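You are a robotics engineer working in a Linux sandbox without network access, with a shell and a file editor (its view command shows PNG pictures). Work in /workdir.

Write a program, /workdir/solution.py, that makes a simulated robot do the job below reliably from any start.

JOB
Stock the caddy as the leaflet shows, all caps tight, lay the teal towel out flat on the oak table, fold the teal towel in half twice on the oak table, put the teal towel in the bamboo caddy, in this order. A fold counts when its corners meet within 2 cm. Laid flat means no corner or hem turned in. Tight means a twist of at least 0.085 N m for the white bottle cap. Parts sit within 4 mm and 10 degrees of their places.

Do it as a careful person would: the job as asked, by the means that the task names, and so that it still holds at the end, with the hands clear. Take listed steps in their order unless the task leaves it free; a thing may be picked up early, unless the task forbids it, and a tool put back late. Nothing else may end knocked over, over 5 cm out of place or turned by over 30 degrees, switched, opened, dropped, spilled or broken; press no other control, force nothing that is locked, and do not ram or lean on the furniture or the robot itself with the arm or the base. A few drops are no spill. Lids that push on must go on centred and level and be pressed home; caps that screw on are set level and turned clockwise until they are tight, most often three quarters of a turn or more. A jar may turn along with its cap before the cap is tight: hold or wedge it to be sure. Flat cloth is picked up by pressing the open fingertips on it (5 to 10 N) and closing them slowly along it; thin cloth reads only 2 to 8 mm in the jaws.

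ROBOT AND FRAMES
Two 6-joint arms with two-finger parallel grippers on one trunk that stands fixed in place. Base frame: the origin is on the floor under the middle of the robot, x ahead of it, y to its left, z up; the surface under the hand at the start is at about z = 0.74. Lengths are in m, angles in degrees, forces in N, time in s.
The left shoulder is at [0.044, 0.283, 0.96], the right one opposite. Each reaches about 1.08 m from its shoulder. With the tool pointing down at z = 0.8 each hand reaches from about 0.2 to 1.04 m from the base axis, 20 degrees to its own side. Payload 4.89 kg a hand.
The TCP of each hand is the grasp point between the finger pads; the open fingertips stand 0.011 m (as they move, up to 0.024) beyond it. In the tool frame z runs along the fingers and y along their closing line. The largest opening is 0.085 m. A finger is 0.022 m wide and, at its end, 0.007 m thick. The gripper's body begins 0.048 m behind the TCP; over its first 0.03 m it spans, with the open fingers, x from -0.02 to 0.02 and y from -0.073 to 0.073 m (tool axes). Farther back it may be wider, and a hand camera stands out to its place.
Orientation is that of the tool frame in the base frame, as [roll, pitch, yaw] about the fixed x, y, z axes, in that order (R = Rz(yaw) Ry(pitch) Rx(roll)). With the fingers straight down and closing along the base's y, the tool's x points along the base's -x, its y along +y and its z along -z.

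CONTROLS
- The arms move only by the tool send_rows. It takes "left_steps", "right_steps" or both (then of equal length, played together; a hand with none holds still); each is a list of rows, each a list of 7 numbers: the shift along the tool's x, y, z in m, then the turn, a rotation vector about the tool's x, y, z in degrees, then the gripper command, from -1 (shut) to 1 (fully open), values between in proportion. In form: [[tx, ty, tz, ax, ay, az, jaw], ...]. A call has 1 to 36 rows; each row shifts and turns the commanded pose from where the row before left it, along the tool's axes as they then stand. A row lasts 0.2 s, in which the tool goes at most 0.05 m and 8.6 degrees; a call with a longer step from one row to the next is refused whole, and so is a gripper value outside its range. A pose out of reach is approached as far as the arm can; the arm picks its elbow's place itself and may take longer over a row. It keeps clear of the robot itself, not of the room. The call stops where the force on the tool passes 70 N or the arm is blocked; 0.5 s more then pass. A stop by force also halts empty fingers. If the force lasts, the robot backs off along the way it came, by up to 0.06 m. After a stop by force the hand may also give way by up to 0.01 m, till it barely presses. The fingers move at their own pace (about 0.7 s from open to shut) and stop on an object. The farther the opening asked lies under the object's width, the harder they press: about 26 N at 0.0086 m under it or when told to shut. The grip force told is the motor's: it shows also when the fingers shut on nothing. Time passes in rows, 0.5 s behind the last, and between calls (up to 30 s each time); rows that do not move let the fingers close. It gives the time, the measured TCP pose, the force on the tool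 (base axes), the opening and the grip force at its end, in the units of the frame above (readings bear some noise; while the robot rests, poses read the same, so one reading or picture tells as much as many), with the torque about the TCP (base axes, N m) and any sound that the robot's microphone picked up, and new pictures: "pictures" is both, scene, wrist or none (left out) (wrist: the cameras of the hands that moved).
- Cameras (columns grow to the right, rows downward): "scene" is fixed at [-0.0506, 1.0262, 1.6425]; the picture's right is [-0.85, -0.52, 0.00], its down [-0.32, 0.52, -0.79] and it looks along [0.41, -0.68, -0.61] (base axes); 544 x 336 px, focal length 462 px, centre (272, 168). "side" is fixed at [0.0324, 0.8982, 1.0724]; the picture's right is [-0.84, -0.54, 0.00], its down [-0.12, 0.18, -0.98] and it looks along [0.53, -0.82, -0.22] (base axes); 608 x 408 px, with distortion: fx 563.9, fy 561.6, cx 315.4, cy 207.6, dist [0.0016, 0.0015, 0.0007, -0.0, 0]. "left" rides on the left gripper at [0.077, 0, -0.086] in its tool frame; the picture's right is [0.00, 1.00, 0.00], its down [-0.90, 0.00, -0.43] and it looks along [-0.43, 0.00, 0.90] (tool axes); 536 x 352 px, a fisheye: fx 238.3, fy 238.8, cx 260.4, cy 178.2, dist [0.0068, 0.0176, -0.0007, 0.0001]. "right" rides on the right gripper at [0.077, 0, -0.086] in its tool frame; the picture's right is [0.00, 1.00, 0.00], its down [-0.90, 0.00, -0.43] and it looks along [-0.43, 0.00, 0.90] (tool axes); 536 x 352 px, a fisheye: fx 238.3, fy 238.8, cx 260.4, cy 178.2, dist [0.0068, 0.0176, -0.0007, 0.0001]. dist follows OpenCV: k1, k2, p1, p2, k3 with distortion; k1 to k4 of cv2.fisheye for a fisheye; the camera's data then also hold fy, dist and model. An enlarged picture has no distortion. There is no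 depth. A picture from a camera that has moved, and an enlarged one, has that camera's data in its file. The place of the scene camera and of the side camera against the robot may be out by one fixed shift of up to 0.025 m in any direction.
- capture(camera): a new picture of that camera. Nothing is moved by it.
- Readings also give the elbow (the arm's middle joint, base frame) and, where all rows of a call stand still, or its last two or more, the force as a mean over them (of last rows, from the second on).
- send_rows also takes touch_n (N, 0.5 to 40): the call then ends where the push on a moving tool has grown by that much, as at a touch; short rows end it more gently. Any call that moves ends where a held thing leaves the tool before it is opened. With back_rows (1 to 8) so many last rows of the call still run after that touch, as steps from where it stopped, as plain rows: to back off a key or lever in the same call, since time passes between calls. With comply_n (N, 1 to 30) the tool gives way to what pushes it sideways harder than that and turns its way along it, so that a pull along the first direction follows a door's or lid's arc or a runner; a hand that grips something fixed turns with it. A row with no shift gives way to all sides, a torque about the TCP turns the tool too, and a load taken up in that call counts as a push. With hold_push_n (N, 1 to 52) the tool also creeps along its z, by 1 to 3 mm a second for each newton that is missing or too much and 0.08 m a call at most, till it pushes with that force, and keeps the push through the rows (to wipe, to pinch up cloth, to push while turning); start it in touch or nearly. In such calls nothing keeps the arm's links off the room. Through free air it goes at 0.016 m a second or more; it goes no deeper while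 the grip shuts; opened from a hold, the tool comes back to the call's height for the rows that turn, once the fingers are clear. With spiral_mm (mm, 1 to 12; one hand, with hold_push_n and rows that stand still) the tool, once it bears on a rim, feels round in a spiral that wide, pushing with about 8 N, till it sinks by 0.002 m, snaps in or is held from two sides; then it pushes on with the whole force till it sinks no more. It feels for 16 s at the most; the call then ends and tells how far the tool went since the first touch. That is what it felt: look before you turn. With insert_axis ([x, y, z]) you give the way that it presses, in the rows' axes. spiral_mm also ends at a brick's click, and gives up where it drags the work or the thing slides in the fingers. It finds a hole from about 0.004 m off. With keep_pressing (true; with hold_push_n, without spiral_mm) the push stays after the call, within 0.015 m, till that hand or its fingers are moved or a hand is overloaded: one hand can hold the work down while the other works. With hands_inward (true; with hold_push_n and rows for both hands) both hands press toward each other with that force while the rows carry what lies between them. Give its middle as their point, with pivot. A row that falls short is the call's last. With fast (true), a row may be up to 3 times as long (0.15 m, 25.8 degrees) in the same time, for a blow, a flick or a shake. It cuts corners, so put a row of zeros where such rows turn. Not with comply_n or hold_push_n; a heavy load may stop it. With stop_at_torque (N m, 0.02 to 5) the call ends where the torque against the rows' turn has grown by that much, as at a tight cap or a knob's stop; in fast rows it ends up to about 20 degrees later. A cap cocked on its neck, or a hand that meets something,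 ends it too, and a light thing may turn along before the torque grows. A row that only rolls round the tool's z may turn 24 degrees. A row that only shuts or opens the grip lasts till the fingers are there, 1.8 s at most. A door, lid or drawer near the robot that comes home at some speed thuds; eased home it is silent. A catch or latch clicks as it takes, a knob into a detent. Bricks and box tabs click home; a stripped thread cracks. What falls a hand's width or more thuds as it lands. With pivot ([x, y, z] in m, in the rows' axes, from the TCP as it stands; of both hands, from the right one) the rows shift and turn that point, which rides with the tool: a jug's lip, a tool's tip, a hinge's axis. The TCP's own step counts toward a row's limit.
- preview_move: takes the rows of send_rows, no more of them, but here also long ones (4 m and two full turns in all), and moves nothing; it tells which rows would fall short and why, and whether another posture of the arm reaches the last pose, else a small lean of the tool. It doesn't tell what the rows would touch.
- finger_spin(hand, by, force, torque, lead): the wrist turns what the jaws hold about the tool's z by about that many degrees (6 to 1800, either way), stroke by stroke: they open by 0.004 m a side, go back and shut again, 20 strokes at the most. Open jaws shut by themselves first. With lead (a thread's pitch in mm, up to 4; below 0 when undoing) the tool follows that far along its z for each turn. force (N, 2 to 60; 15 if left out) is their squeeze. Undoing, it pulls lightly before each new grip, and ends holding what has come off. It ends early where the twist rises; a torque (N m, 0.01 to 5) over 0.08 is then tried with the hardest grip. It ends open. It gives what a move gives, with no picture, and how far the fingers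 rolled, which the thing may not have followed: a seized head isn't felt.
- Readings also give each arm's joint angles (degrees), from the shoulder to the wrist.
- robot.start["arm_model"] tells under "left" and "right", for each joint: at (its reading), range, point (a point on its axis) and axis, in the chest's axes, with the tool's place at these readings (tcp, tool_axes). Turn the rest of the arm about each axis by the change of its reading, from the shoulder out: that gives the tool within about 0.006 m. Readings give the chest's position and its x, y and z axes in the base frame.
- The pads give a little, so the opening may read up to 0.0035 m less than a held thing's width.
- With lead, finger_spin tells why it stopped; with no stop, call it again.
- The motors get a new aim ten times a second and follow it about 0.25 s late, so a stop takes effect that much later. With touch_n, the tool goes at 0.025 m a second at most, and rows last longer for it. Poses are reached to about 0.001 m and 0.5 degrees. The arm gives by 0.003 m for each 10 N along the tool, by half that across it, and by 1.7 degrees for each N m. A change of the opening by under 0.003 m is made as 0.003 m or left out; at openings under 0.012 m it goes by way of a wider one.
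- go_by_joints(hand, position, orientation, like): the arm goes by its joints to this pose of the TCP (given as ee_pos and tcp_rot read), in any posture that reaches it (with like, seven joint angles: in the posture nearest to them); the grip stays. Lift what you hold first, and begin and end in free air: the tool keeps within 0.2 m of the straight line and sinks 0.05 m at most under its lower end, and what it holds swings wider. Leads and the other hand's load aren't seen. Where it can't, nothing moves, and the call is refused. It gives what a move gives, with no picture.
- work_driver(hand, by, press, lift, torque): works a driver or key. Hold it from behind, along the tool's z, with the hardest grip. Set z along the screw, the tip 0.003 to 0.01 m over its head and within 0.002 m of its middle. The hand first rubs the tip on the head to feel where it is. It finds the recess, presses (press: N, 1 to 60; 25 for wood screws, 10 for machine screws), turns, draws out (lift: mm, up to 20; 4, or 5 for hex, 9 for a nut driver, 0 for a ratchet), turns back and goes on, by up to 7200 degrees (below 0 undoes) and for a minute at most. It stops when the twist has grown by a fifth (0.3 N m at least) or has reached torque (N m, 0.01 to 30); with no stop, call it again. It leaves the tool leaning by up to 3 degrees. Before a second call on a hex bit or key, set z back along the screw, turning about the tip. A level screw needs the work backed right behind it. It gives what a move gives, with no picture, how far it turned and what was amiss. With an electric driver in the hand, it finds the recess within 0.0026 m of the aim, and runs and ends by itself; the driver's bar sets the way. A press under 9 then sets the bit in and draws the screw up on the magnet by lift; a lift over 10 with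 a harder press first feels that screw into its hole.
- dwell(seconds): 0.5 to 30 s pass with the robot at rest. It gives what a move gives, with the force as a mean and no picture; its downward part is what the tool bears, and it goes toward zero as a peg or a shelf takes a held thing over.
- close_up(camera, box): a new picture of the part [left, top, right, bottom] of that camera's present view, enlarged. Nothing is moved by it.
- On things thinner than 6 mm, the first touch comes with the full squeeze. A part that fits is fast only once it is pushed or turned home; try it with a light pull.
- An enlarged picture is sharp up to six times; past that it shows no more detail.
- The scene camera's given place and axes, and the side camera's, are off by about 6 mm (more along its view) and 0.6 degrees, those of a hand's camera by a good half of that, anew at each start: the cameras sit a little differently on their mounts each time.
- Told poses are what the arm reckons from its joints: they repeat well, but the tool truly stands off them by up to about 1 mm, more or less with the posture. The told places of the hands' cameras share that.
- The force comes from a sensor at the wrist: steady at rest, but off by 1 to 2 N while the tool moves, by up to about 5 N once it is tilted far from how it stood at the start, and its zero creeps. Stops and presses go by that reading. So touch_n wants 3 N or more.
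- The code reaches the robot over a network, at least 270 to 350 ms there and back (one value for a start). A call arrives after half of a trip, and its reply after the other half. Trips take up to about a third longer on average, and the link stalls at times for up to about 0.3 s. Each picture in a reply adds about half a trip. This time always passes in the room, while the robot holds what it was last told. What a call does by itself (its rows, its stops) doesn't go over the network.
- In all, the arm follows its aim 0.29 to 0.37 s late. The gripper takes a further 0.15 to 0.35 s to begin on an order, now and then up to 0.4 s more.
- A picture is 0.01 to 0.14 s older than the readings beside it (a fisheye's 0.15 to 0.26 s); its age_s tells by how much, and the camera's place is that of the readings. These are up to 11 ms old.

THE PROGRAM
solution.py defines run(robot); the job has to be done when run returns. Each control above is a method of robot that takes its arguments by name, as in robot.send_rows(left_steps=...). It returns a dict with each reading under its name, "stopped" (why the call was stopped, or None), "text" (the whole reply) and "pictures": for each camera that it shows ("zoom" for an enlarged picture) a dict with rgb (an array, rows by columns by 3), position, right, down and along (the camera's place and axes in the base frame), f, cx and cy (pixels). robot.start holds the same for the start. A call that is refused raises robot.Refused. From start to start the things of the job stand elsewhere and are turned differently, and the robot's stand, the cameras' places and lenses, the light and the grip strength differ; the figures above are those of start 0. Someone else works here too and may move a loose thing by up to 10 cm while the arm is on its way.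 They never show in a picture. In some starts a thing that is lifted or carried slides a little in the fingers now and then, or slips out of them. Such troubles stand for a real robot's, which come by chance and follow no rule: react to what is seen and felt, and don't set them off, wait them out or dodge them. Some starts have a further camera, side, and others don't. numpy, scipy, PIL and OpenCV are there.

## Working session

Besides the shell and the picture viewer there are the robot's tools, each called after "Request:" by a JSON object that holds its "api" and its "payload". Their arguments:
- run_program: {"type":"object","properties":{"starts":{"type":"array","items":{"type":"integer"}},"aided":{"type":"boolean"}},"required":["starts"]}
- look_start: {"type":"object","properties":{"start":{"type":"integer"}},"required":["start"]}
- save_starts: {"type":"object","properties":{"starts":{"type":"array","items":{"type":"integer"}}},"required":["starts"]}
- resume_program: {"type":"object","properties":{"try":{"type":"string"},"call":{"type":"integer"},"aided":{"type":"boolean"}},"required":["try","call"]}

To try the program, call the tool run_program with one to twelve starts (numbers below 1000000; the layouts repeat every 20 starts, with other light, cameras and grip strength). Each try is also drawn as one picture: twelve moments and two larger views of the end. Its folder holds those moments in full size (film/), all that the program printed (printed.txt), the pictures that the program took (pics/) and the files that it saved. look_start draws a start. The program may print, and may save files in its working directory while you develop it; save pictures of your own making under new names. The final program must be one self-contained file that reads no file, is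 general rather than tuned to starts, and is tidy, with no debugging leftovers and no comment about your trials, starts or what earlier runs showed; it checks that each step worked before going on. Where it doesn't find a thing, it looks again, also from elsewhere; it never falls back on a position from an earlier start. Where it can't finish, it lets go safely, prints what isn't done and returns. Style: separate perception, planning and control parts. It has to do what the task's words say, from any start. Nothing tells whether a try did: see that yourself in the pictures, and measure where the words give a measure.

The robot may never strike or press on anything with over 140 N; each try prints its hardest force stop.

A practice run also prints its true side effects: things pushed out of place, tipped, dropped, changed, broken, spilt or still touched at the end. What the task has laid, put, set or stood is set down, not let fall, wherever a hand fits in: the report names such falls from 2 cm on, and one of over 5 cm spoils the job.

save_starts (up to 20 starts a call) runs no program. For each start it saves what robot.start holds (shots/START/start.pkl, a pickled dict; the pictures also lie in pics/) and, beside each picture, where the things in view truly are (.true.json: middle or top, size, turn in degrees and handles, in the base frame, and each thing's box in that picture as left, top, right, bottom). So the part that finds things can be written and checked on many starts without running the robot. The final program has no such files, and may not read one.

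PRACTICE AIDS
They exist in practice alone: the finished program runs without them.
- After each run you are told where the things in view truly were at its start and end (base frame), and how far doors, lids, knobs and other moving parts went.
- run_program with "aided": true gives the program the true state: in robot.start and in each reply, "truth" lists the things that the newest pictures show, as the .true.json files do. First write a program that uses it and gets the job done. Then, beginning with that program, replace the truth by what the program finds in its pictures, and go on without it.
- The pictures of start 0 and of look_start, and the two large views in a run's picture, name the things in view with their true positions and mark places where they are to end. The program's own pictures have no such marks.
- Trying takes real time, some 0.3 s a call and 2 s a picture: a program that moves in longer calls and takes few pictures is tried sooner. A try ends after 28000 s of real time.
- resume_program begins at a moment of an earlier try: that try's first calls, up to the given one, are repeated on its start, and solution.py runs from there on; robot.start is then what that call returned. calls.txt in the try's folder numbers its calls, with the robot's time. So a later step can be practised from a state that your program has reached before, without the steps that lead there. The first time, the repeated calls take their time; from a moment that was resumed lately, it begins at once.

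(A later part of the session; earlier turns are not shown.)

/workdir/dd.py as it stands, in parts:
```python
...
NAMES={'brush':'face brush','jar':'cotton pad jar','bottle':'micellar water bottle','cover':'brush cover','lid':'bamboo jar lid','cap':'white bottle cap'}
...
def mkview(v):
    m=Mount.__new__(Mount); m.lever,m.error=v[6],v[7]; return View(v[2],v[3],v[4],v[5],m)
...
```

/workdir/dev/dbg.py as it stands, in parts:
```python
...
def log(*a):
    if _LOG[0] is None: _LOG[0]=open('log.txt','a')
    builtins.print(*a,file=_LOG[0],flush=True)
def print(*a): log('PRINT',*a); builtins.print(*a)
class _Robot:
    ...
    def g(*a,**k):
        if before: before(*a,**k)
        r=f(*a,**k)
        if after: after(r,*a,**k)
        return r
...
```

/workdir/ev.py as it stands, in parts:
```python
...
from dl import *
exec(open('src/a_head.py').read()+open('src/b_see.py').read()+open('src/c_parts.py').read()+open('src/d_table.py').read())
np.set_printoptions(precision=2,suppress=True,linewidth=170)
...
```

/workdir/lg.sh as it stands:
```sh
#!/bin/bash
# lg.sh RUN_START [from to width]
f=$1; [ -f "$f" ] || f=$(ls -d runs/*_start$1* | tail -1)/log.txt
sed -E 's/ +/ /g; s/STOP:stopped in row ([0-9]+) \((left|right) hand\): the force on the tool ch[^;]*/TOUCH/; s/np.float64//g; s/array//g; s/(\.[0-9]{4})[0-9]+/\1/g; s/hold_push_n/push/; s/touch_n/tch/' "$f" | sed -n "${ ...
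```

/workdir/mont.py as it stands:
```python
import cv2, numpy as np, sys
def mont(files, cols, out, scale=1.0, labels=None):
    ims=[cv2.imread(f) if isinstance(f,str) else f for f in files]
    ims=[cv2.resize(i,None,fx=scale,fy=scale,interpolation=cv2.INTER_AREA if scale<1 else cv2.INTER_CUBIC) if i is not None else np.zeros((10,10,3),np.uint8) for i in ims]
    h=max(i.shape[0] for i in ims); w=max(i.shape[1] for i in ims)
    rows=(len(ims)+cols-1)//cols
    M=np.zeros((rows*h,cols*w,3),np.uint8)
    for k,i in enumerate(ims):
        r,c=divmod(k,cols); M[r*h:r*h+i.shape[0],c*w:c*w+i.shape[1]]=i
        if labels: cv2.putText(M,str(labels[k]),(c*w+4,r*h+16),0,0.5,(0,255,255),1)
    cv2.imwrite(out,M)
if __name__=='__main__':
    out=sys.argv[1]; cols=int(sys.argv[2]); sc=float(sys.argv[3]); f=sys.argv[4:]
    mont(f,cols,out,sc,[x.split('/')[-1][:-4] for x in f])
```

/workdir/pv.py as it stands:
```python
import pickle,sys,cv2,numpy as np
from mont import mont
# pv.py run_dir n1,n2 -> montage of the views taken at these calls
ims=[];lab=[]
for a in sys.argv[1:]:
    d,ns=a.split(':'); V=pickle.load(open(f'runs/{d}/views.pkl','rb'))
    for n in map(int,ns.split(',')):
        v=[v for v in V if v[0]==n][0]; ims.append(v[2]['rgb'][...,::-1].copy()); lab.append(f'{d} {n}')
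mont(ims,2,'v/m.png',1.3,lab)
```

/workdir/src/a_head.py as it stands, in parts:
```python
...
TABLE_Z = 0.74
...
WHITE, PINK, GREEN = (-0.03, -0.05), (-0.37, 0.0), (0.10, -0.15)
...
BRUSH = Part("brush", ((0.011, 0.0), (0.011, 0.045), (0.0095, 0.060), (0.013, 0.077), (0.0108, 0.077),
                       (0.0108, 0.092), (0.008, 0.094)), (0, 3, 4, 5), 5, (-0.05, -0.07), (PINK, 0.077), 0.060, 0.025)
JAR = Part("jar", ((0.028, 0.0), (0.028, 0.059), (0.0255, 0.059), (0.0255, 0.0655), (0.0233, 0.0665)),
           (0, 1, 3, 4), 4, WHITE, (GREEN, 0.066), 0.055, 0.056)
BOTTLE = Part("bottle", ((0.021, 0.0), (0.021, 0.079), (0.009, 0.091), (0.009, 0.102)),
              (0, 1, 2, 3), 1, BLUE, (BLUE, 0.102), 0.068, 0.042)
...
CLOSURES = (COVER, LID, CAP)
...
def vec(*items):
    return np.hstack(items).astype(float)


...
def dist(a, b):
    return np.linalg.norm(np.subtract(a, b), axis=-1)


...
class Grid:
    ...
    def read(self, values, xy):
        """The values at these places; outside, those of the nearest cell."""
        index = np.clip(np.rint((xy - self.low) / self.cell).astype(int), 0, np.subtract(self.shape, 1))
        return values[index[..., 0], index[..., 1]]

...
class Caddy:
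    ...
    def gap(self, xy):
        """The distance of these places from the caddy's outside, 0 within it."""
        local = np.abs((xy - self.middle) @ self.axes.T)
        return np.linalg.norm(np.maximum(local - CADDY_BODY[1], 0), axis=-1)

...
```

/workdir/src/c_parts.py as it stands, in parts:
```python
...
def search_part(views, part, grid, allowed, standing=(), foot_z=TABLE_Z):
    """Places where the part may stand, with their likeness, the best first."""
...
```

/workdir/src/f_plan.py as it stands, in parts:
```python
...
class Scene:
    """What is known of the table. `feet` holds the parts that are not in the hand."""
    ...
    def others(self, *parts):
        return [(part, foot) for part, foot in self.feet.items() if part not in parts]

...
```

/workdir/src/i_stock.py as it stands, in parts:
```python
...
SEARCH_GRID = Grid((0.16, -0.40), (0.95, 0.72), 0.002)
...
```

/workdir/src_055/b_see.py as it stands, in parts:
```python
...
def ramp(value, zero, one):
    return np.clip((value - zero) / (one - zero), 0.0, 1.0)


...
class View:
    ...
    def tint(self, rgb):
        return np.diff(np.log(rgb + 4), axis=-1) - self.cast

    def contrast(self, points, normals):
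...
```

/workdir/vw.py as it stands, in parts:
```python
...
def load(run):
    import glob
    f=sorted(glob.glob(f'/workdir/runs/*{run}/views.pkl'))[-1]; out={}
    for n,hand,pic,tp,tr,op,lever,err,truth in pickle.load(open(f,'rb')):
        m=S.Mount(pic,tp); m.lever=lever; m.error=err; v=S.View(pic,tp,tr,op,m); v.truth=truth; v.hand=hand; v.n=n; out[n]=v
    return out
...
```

View /workdir/v/m.png

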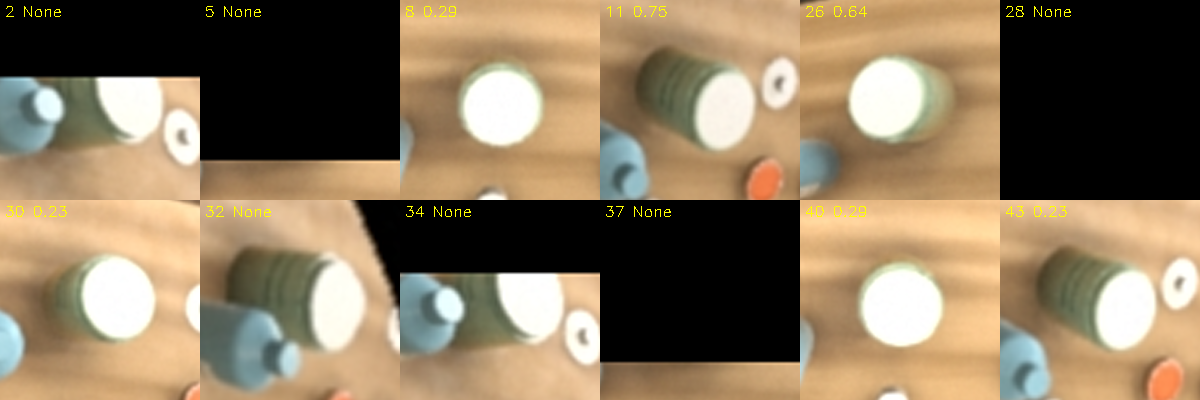

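```bash
cd /workdir && export OMP_NUM_THREADS=1 OPENBLAS_NUM_THREADS=1; python3 - <<'E'
p='src/b_see.py'; s=open(p).read()
s=s.replace('''        return np.diff(np.log(rgb + 4), axis=-1) - self.cast
''','''        """The colours' log(G/R) and log(B/G) in neutral light; glare counts as white."""
        glare = ramp(rgb.min(-1, keepdims=True), 220, 240)
        return (1 - glare) * (np.diff(np.log(rgb + 4), axis=-1) - self.cast) + glare * WHITE
''')
open(p,'w').write(s)
E
cat > sv.py <<'E'
from dd import *
from multiprocessing import Pool
def one(d):
    V=pickle.load(open(d+'/views.pkl','rb')); L=[v for v in V if v[1]=='left']; m=L[-1]
    views=[mkview(v[:6]+m[6:8]) for v in L[:4]]; T={t['name']:t for v in V[:8] for t in v[8] if 'centre' in t}; t=T['bamboo caddy']
    sc=Scene(Caddy(np.array(t['centre'][:2]),t['yaw']+90)); out=[]
    for p in (BOTTLE,JAR,BRUSH)+CLOSURES:
        c=vec(T[NAMES[p.name]]['centre'][:2],TABLE_Z); g=SEARCH_GRID; al=sc.caddy.gap(g.xy)>p.radius-0.004
        for o,f in sc.others(): al&=dist(g.xy,f[:2])>o.radius+p.radius-0.004
        r=search_part(views,p,g,al,sc.others())
        out.append((max([m for m,f in r if dist(f,c)<0.004],default=0),max([m for m,f in r if dist(f,c)>0.012],default=0))); sc.feet[p]=c
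    return d[5:],out,np.mean([(v.picture['rgb'].max(-1)>252).mean() for v in views])
if __name__=='__main__':
    R=Pool(2).map(one,sorted(x for r in sys.argv[1:] for x in glob.glob(f'runs/{r}_*')))
    A=np.array([r[1] for r in R]); print('true min',A[...,0].min(0),'p20',np.percentile(A[...,0],20,0),'false max',A[...,1].max(0),'margin min',(A[...,0]-A[...,1]).min(0))
    for n,o,sat in R:
        if min(a for a,b in o)<0.62 or max(b for a,b in o)>0.6 or sat>0.05: print(n,' '.join('%.2f/%.2f'%x for x in o),'sat %.3f'%sat)
E
time python3 sv.py 038 055 058
```

```text
true min [0.77  0.729 0.651 0.763 0.738 0.754] p20 [0.812 0.765 0.781 0.84  0.771 0.814] false max [0.394 0.472 0.594 0.63  0.514 0.528] margin min [0.45  0.326 0.201 0.173 0.285 0.265]
038_start24 0.86/0.14 0.79/0.34 0.83/0.43 0.88/0.63 0.78/0.37 0.80/0.46 sat 0.000
038_start25 0.82/0.30 0.78/0.31 0.85/0.54 0.90/0.60 0.76/0.33 0.81/0.36 sat 0.002
038_start30 0.81/0.27 0.76/0.41 0.71/0.48 0.89/0.48 0.80/0.46 0.81/0.46 sat 0.087
055_start24 0.86/0.14 0.78/0.34 0.83/0.45 0.88/0.62 0.78/0.38 0.80/0.47 sat 0.000
055_start25 0.82/0.18 0.79/0.33 0.85/0.55 0.90/0.61 0.76/0.33 0.81/0.36 sat 0.002
055_start30 0.81/0.27 0.77/0.42 0.71/0.35 0.89/0.47 0.80/0.47 0.81/0.46 sat 0.087
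055_start31 0.86/0.20 0.76/0.28 0.82/0.44 0.90/0.60 0.77/0.40 0.83/0.41 sat 0.002
058_start61 0.88/0.17 0.78/0.37 0.84/0.54 0.86/0.60 0.78/0.35 0.82/0.50 sat 0.000
058_start64 0.86/0.14 0.76/0.36 0.80/0.50 0.88/0.62 0.76/0.44 0.82/0.48 sat 0.000
058_start79 0.82/0.27 0.78/0.24 0.69/0.37 0.88/0.61 0.74/0.33 0.86/0.43 sat 0.000
real	2m28.152s
user	4m15.434s
sys	0m9.791s
```

```bash
cd /workdir && ./lg.sh runs/058_start74/log.txt 1 999 170 | awk '/== stand jar/{f=1} f' | head -48; ls runs/058_start67/z* runs/058_start72/z*; python3 - <<'E'
import cv2,glob
from mont import mont
f=[sorted(glob.glob(f'runs/058_start{s}/zFOLD2*'),key=lambda x:int(x.split('_')[-1][:-4]))[0] for s in(67,72,63)]
mont([cv2.resize(cv2.imread(x),(400,400)) for x in f],3,'v/m.png',1,[x[9:] for x in f])
E
```

```text
== stand jar
 GRASP ((0.0), 0)
40 t86 l [0.2817 0.2699 0.9199] y0 F[0.1, 0.2, -0.4] T0.01 w0.08 g0.1 
41 look left
 PART jar [0.2812 0.2694 0.74 ] moved 0.0003 err [-0.8 0.4] like 0.7678
42 t88 l [0.2808 0.2694 0.8426] y0 F[-0.5, 0.0, -0.2] T0.02 w0.08 g0.1 
43 look left
 PART jar [0.2817 0.2692 0.74 ] moved 0.0005 err [-0.3 0.2] like 0.7809
44 t92 l [0.2818 0.2694 0.7944] y0 F[-0.2, 0.3, 0.2] T0.02 w0.08 g0.1 tch=5 
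45 t94 l [0.2816 0.2694 0.7947] y0 F[-0.5, 0.6, 0.1] T0.0 w0.0552 g42.0 
 CARRY [15, 17, 50, 50, 50, 50, 50]
46 t98 l [0.3898 0.1497 0.8456] y16 F[-3.5, 6.6, 1.5] T-0.14 w0.0556 g42.3 
47 look left
 SLIDE jar 5.5 true off [11.7 4.5 17.2] 21
 CADDY err [-31.2 56.9] -0.5 share 0.26 
 CADDY err [-0.4 0.7] -0.4 share 0.59 
 CARRY [60, 60, 60, 60, 60, 60, 60]
48 t102 l [0.4197 0.0904 0.8607] y18 F[-0.4, 0.9, -1.3] T0.0 w0.0556 g42.1 
49 look left
 SLIDE jar 0.0 true off [11.2 4.5 11.8] 21
 CADDY err [-0.5 0.7] -0.4 share 0.74 
50 t104 l [0.4184 0.092 0.8605] y18 F[-0.2, 0.3, -1.3] T0.0 w0.0556 g41.7 
51 t106 l [0.4185 0.0916 0.8395] y18 F[0.3, 0.5, -0.7] T0.0 w0.0556 g41.6 tch=4 TOUCH; the commanded pose now li
52 t124 l [0.4257 0.0988 0.8334] y18 F[4.1, 2.7, 9.4] T-0.15 w0.0556 g41.8 push=8 spiral_mm=4 the left tool went since the first touch: [0.0064, 0.0073, -0.0057]
PRINT setback: the jar did not go into its pocket
== recover
== set_aside
 CARRY [50, 50, 50, 50, 50, 50, 50]
53 t127 l [0.3831 0.2053 0.8458] y18 F[0.0, 0.6, -1.4] T0.01 w0.0556 g41.7 
54 t128 l [0.3847 0.2047 0.8511] y18 F[-0.6, 0.3, -1.5] T0.0 w0.0556 g41.4 
55 look left
 SLIDE jar 0.0 true off [13.7 5.3 10.2] 30
56 t131 l [0.385 0.2046 0.819 ] y18 F[0.5, 0.6, 1.4] T0.01 w0.0556 g41.4 tch=5 TOUCH; the commanded pose now li
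57 t133 l [0.3849 0.2047 0.819 ] y18 F[-0.2, 0.3, 0.4] T0.01 w0.0708 g0.0 
58 t135 l [0.3846 0.205 0.9097] y18 F[-0.4, 0.9, 0.0] T0.0 w0.0708 g0.1 
59 t136 l [0.3848 0.2047 0.9299] y18 F[-0.4, 0.4, -0.7] T-0.01 w0.0708 g0.0 
== stand jar
 GRASP ((0.0), 0)
61 t139 l [0.3864 0.2049 0.9199] y0 F[-0.3, 0.6, 0.3] T0.01 w0.0808 g0.2 
62 look left
 SEARCH jar 1 [('0.78', [0.333, 0.193]), ('0.11', [0.361, 0.316])]
 PART jar [0.3328 0.1931 0.74 ] moved 0.0539 err [-1.2 1.1] like 0.7843
 GRASP ((0.0), 0)
64 t142 l [0.3324 0.1924 0.9206] y0 F[0.0, 0.4, -0.4] T0.01 w0.0808 g0.1 
65 look left
 PART jar [0.3333 0.1928 0.74 ] moved 0.0006 err [-0.7 0.8] like 0.7627
66 t145 l [0.3331 0.1931 0.8431] y0 F[-0.5, 0.9, -0.3] T0.02 w0.0808 g0.0 
67 look left
runs/058_start67/zFOLD1_13.png
runs/058_start67/zFOLD1_5.png
runs/058_start67/zFOLD2_16.png
runs/058_start67/zFOLD2_8.png
runs/058_start67/zSTOW_17.png
runs/058_start72/zFOLD1_13.png
runs/058_start72/zFOLD1_4.png
runs/058_start72/zFOLD2_16.png
runs/058_start72/zFOLD2_7.png
runs/058_start72/zSTOW_17.png
```

View /workdir/v/m.png

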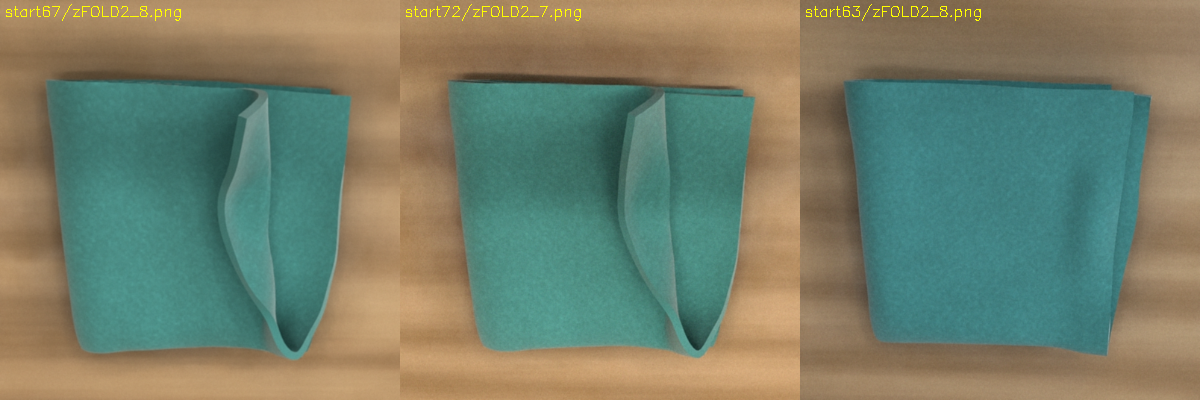

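```bash
cd /workdir && python3 pv.py 058_start74:43,47,49,55; ./lg.sh runs/058_start74/log.txt 1 999 170 | grep -B12 "== stand jar" | head -14; cat runs/058_start74/printed.txt | head; ls runs/058_start74/ | head -30 | tr '\n' ' '; grep -n -i "moved\|someone\|slid" runs/058_start74/*.txt | grep -v log.txt | head
```

```text
31 t69 l [0.6092 0.2062 0.7998] y0 F[-0.2, 0.0, 0.6] T0.0 w0.0248 g40.8 
 CARRY [15, 17, 18, 50, 50, 50, 50]
32 t73 l [0.4572 0.1676 0.8505] y16 F[0.5, 0.7, 0.1] T0.0 w0.0248 g39.8 
33 look left
 SLIDE brush 0.0 true off [-1.4 0.2 -0.3] 0
 CADDY err [-1.1 0.7] -0.1 share 0.71 
34 t75 l [0.458 0.1669 0.8504] y16 F[-0.3, 0.3, -0.2] T0.01 w0.0248 g39.9 
35 t78 l [0.4576 0.1669 0.81 ] y16 F[-0.1, 0.3, 0.3] T0.01 w0.0248 g40.1 tch=4 
36 t80 l [0.4575 0.1669 0.81 ] y16 F[-0.3, 0.6, 0.5] T0.02 w0.0393 g0.1 
37 t82 l [0.4574 0.1671 0.9102] y16 F[-0.3, 0.6, -0.4] T-0.01 w0.0393 g0.0 
38 look left
 INCADDY brush [0.4576 0.1675 0.75 ] err [-1.4 0.5] like 0.6420
== stand jar
--
setback: the jar did not go into its pocket
done
calls.txt film film.png log.txt o01.png o02.png o03.png o04.png o05.png o06.png o07.png o08.png pics printed.txt solution.py views.pkl zFOLD1_4.png zFOLD2_7.png zSTOW_8.png 
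```

View /workdir/v/m.png

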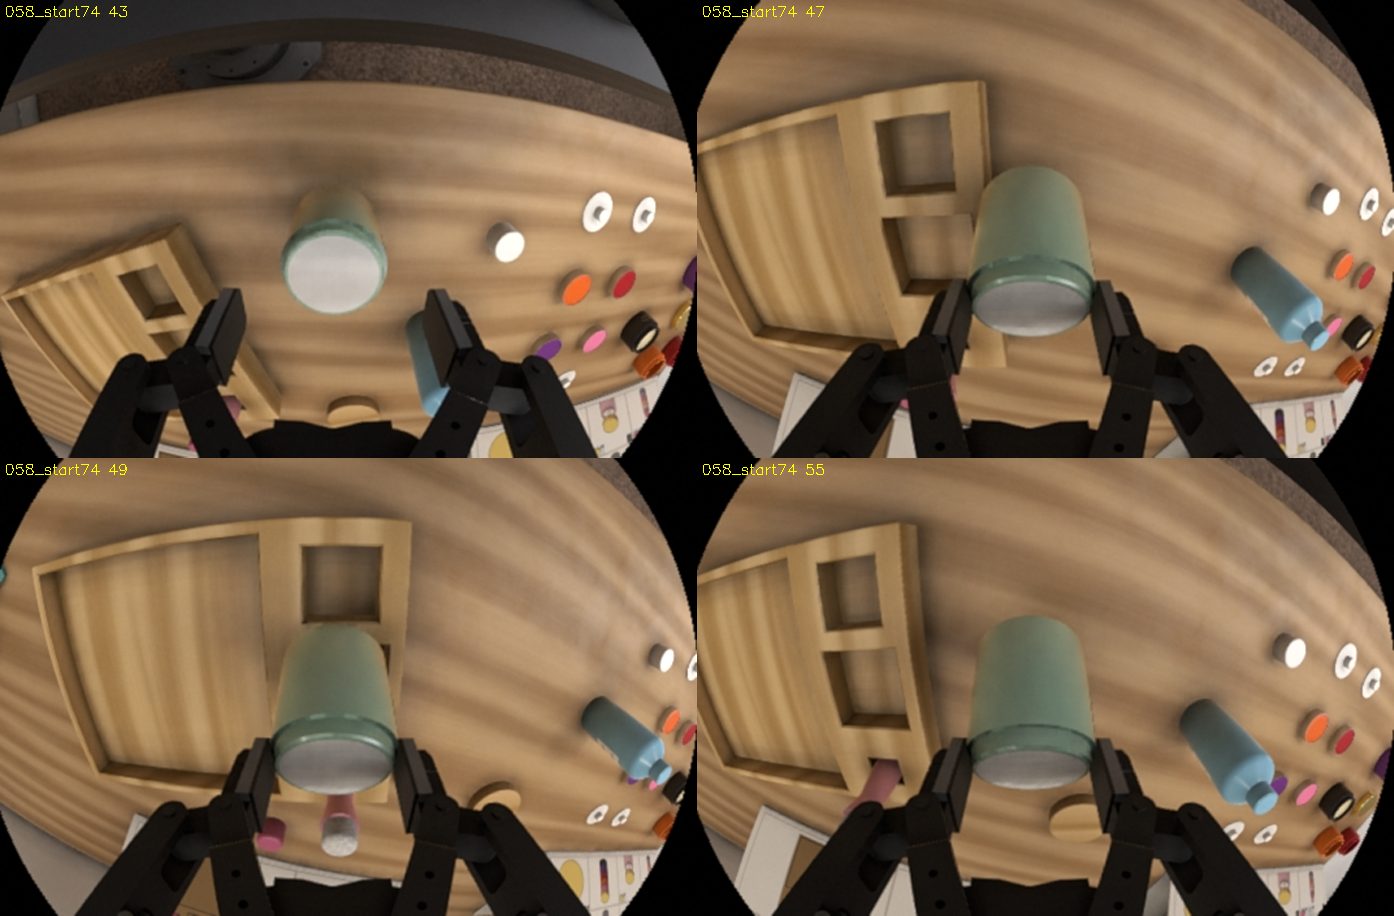

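```bash
cd /workdir && ls && wc -l src/*.py && cat mk.sh && cat st.sh
```

```text
an1.py
an2.py
build.sh
d2.py
dd.py
dev
dl.py
e1.py
e10.py
e11.py
e12.py
e2.py
e3.py
e4.py
e5.py
e6.py
e7.py
e8.py
e9.py
ev.py
fe.py
fe2.py
fl.py
j1.py
l1.py
l2.py
l3.py
lg.sh
lib.py
log.txt
lv.py
mk.sh
mksc.py
mont.py
mounts.pkl
o01.png
o02.png
o03.png
o04.png
o05.png
o06.png
om.py
om2.py
om3.py
par.py
pics
pv.py
runs
rv.sh
sc.py
sc2.py
scenes.pkl
shots
solution.py
src
src_055
st.sh
start0
sv.py
t1.py
tr.py
tr2.py
v
vw.py
xv.sh
zs.py
   240 src/a_head.py
   205 src/b_see.py
   137 src/c_parts.py
   116 src/c_partz.py
    43 src/d_table.py
   133 src/e_towel.py
   189 src/f_plan.py
   231 src/g_towel.py
   128 src/h_ctrl.py
   498 src/i_stock.py
   288 src/j_towel.py
    30 src/k_run.py
  2238 total
#!/bin/bash
# src/*.py + given dev files -> solution.py
cd /workdir; for f in src/*.py "${@/#/dev/}"; do cat $f; echo; echo; done | python3 -c "
import sys,re; print(re.sub(r'\n{4,}','\n\n\n',sys.stdin.read()).rstrip())" > solution.py; python3 -c "import solution"
#!/bin/bash
# st.sh RUN pattern width
for d in runs/$1_start*; do echo "${d#*_start}: $(grep -c '== spread\|== pull' $d/log.txt) moves"; grep -E "${2:-FOLD|STOW|PRINT|Error}" $d/log.txt | sed -E 's/ +/ /g' | cut -c1-${3:-200}; done
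```

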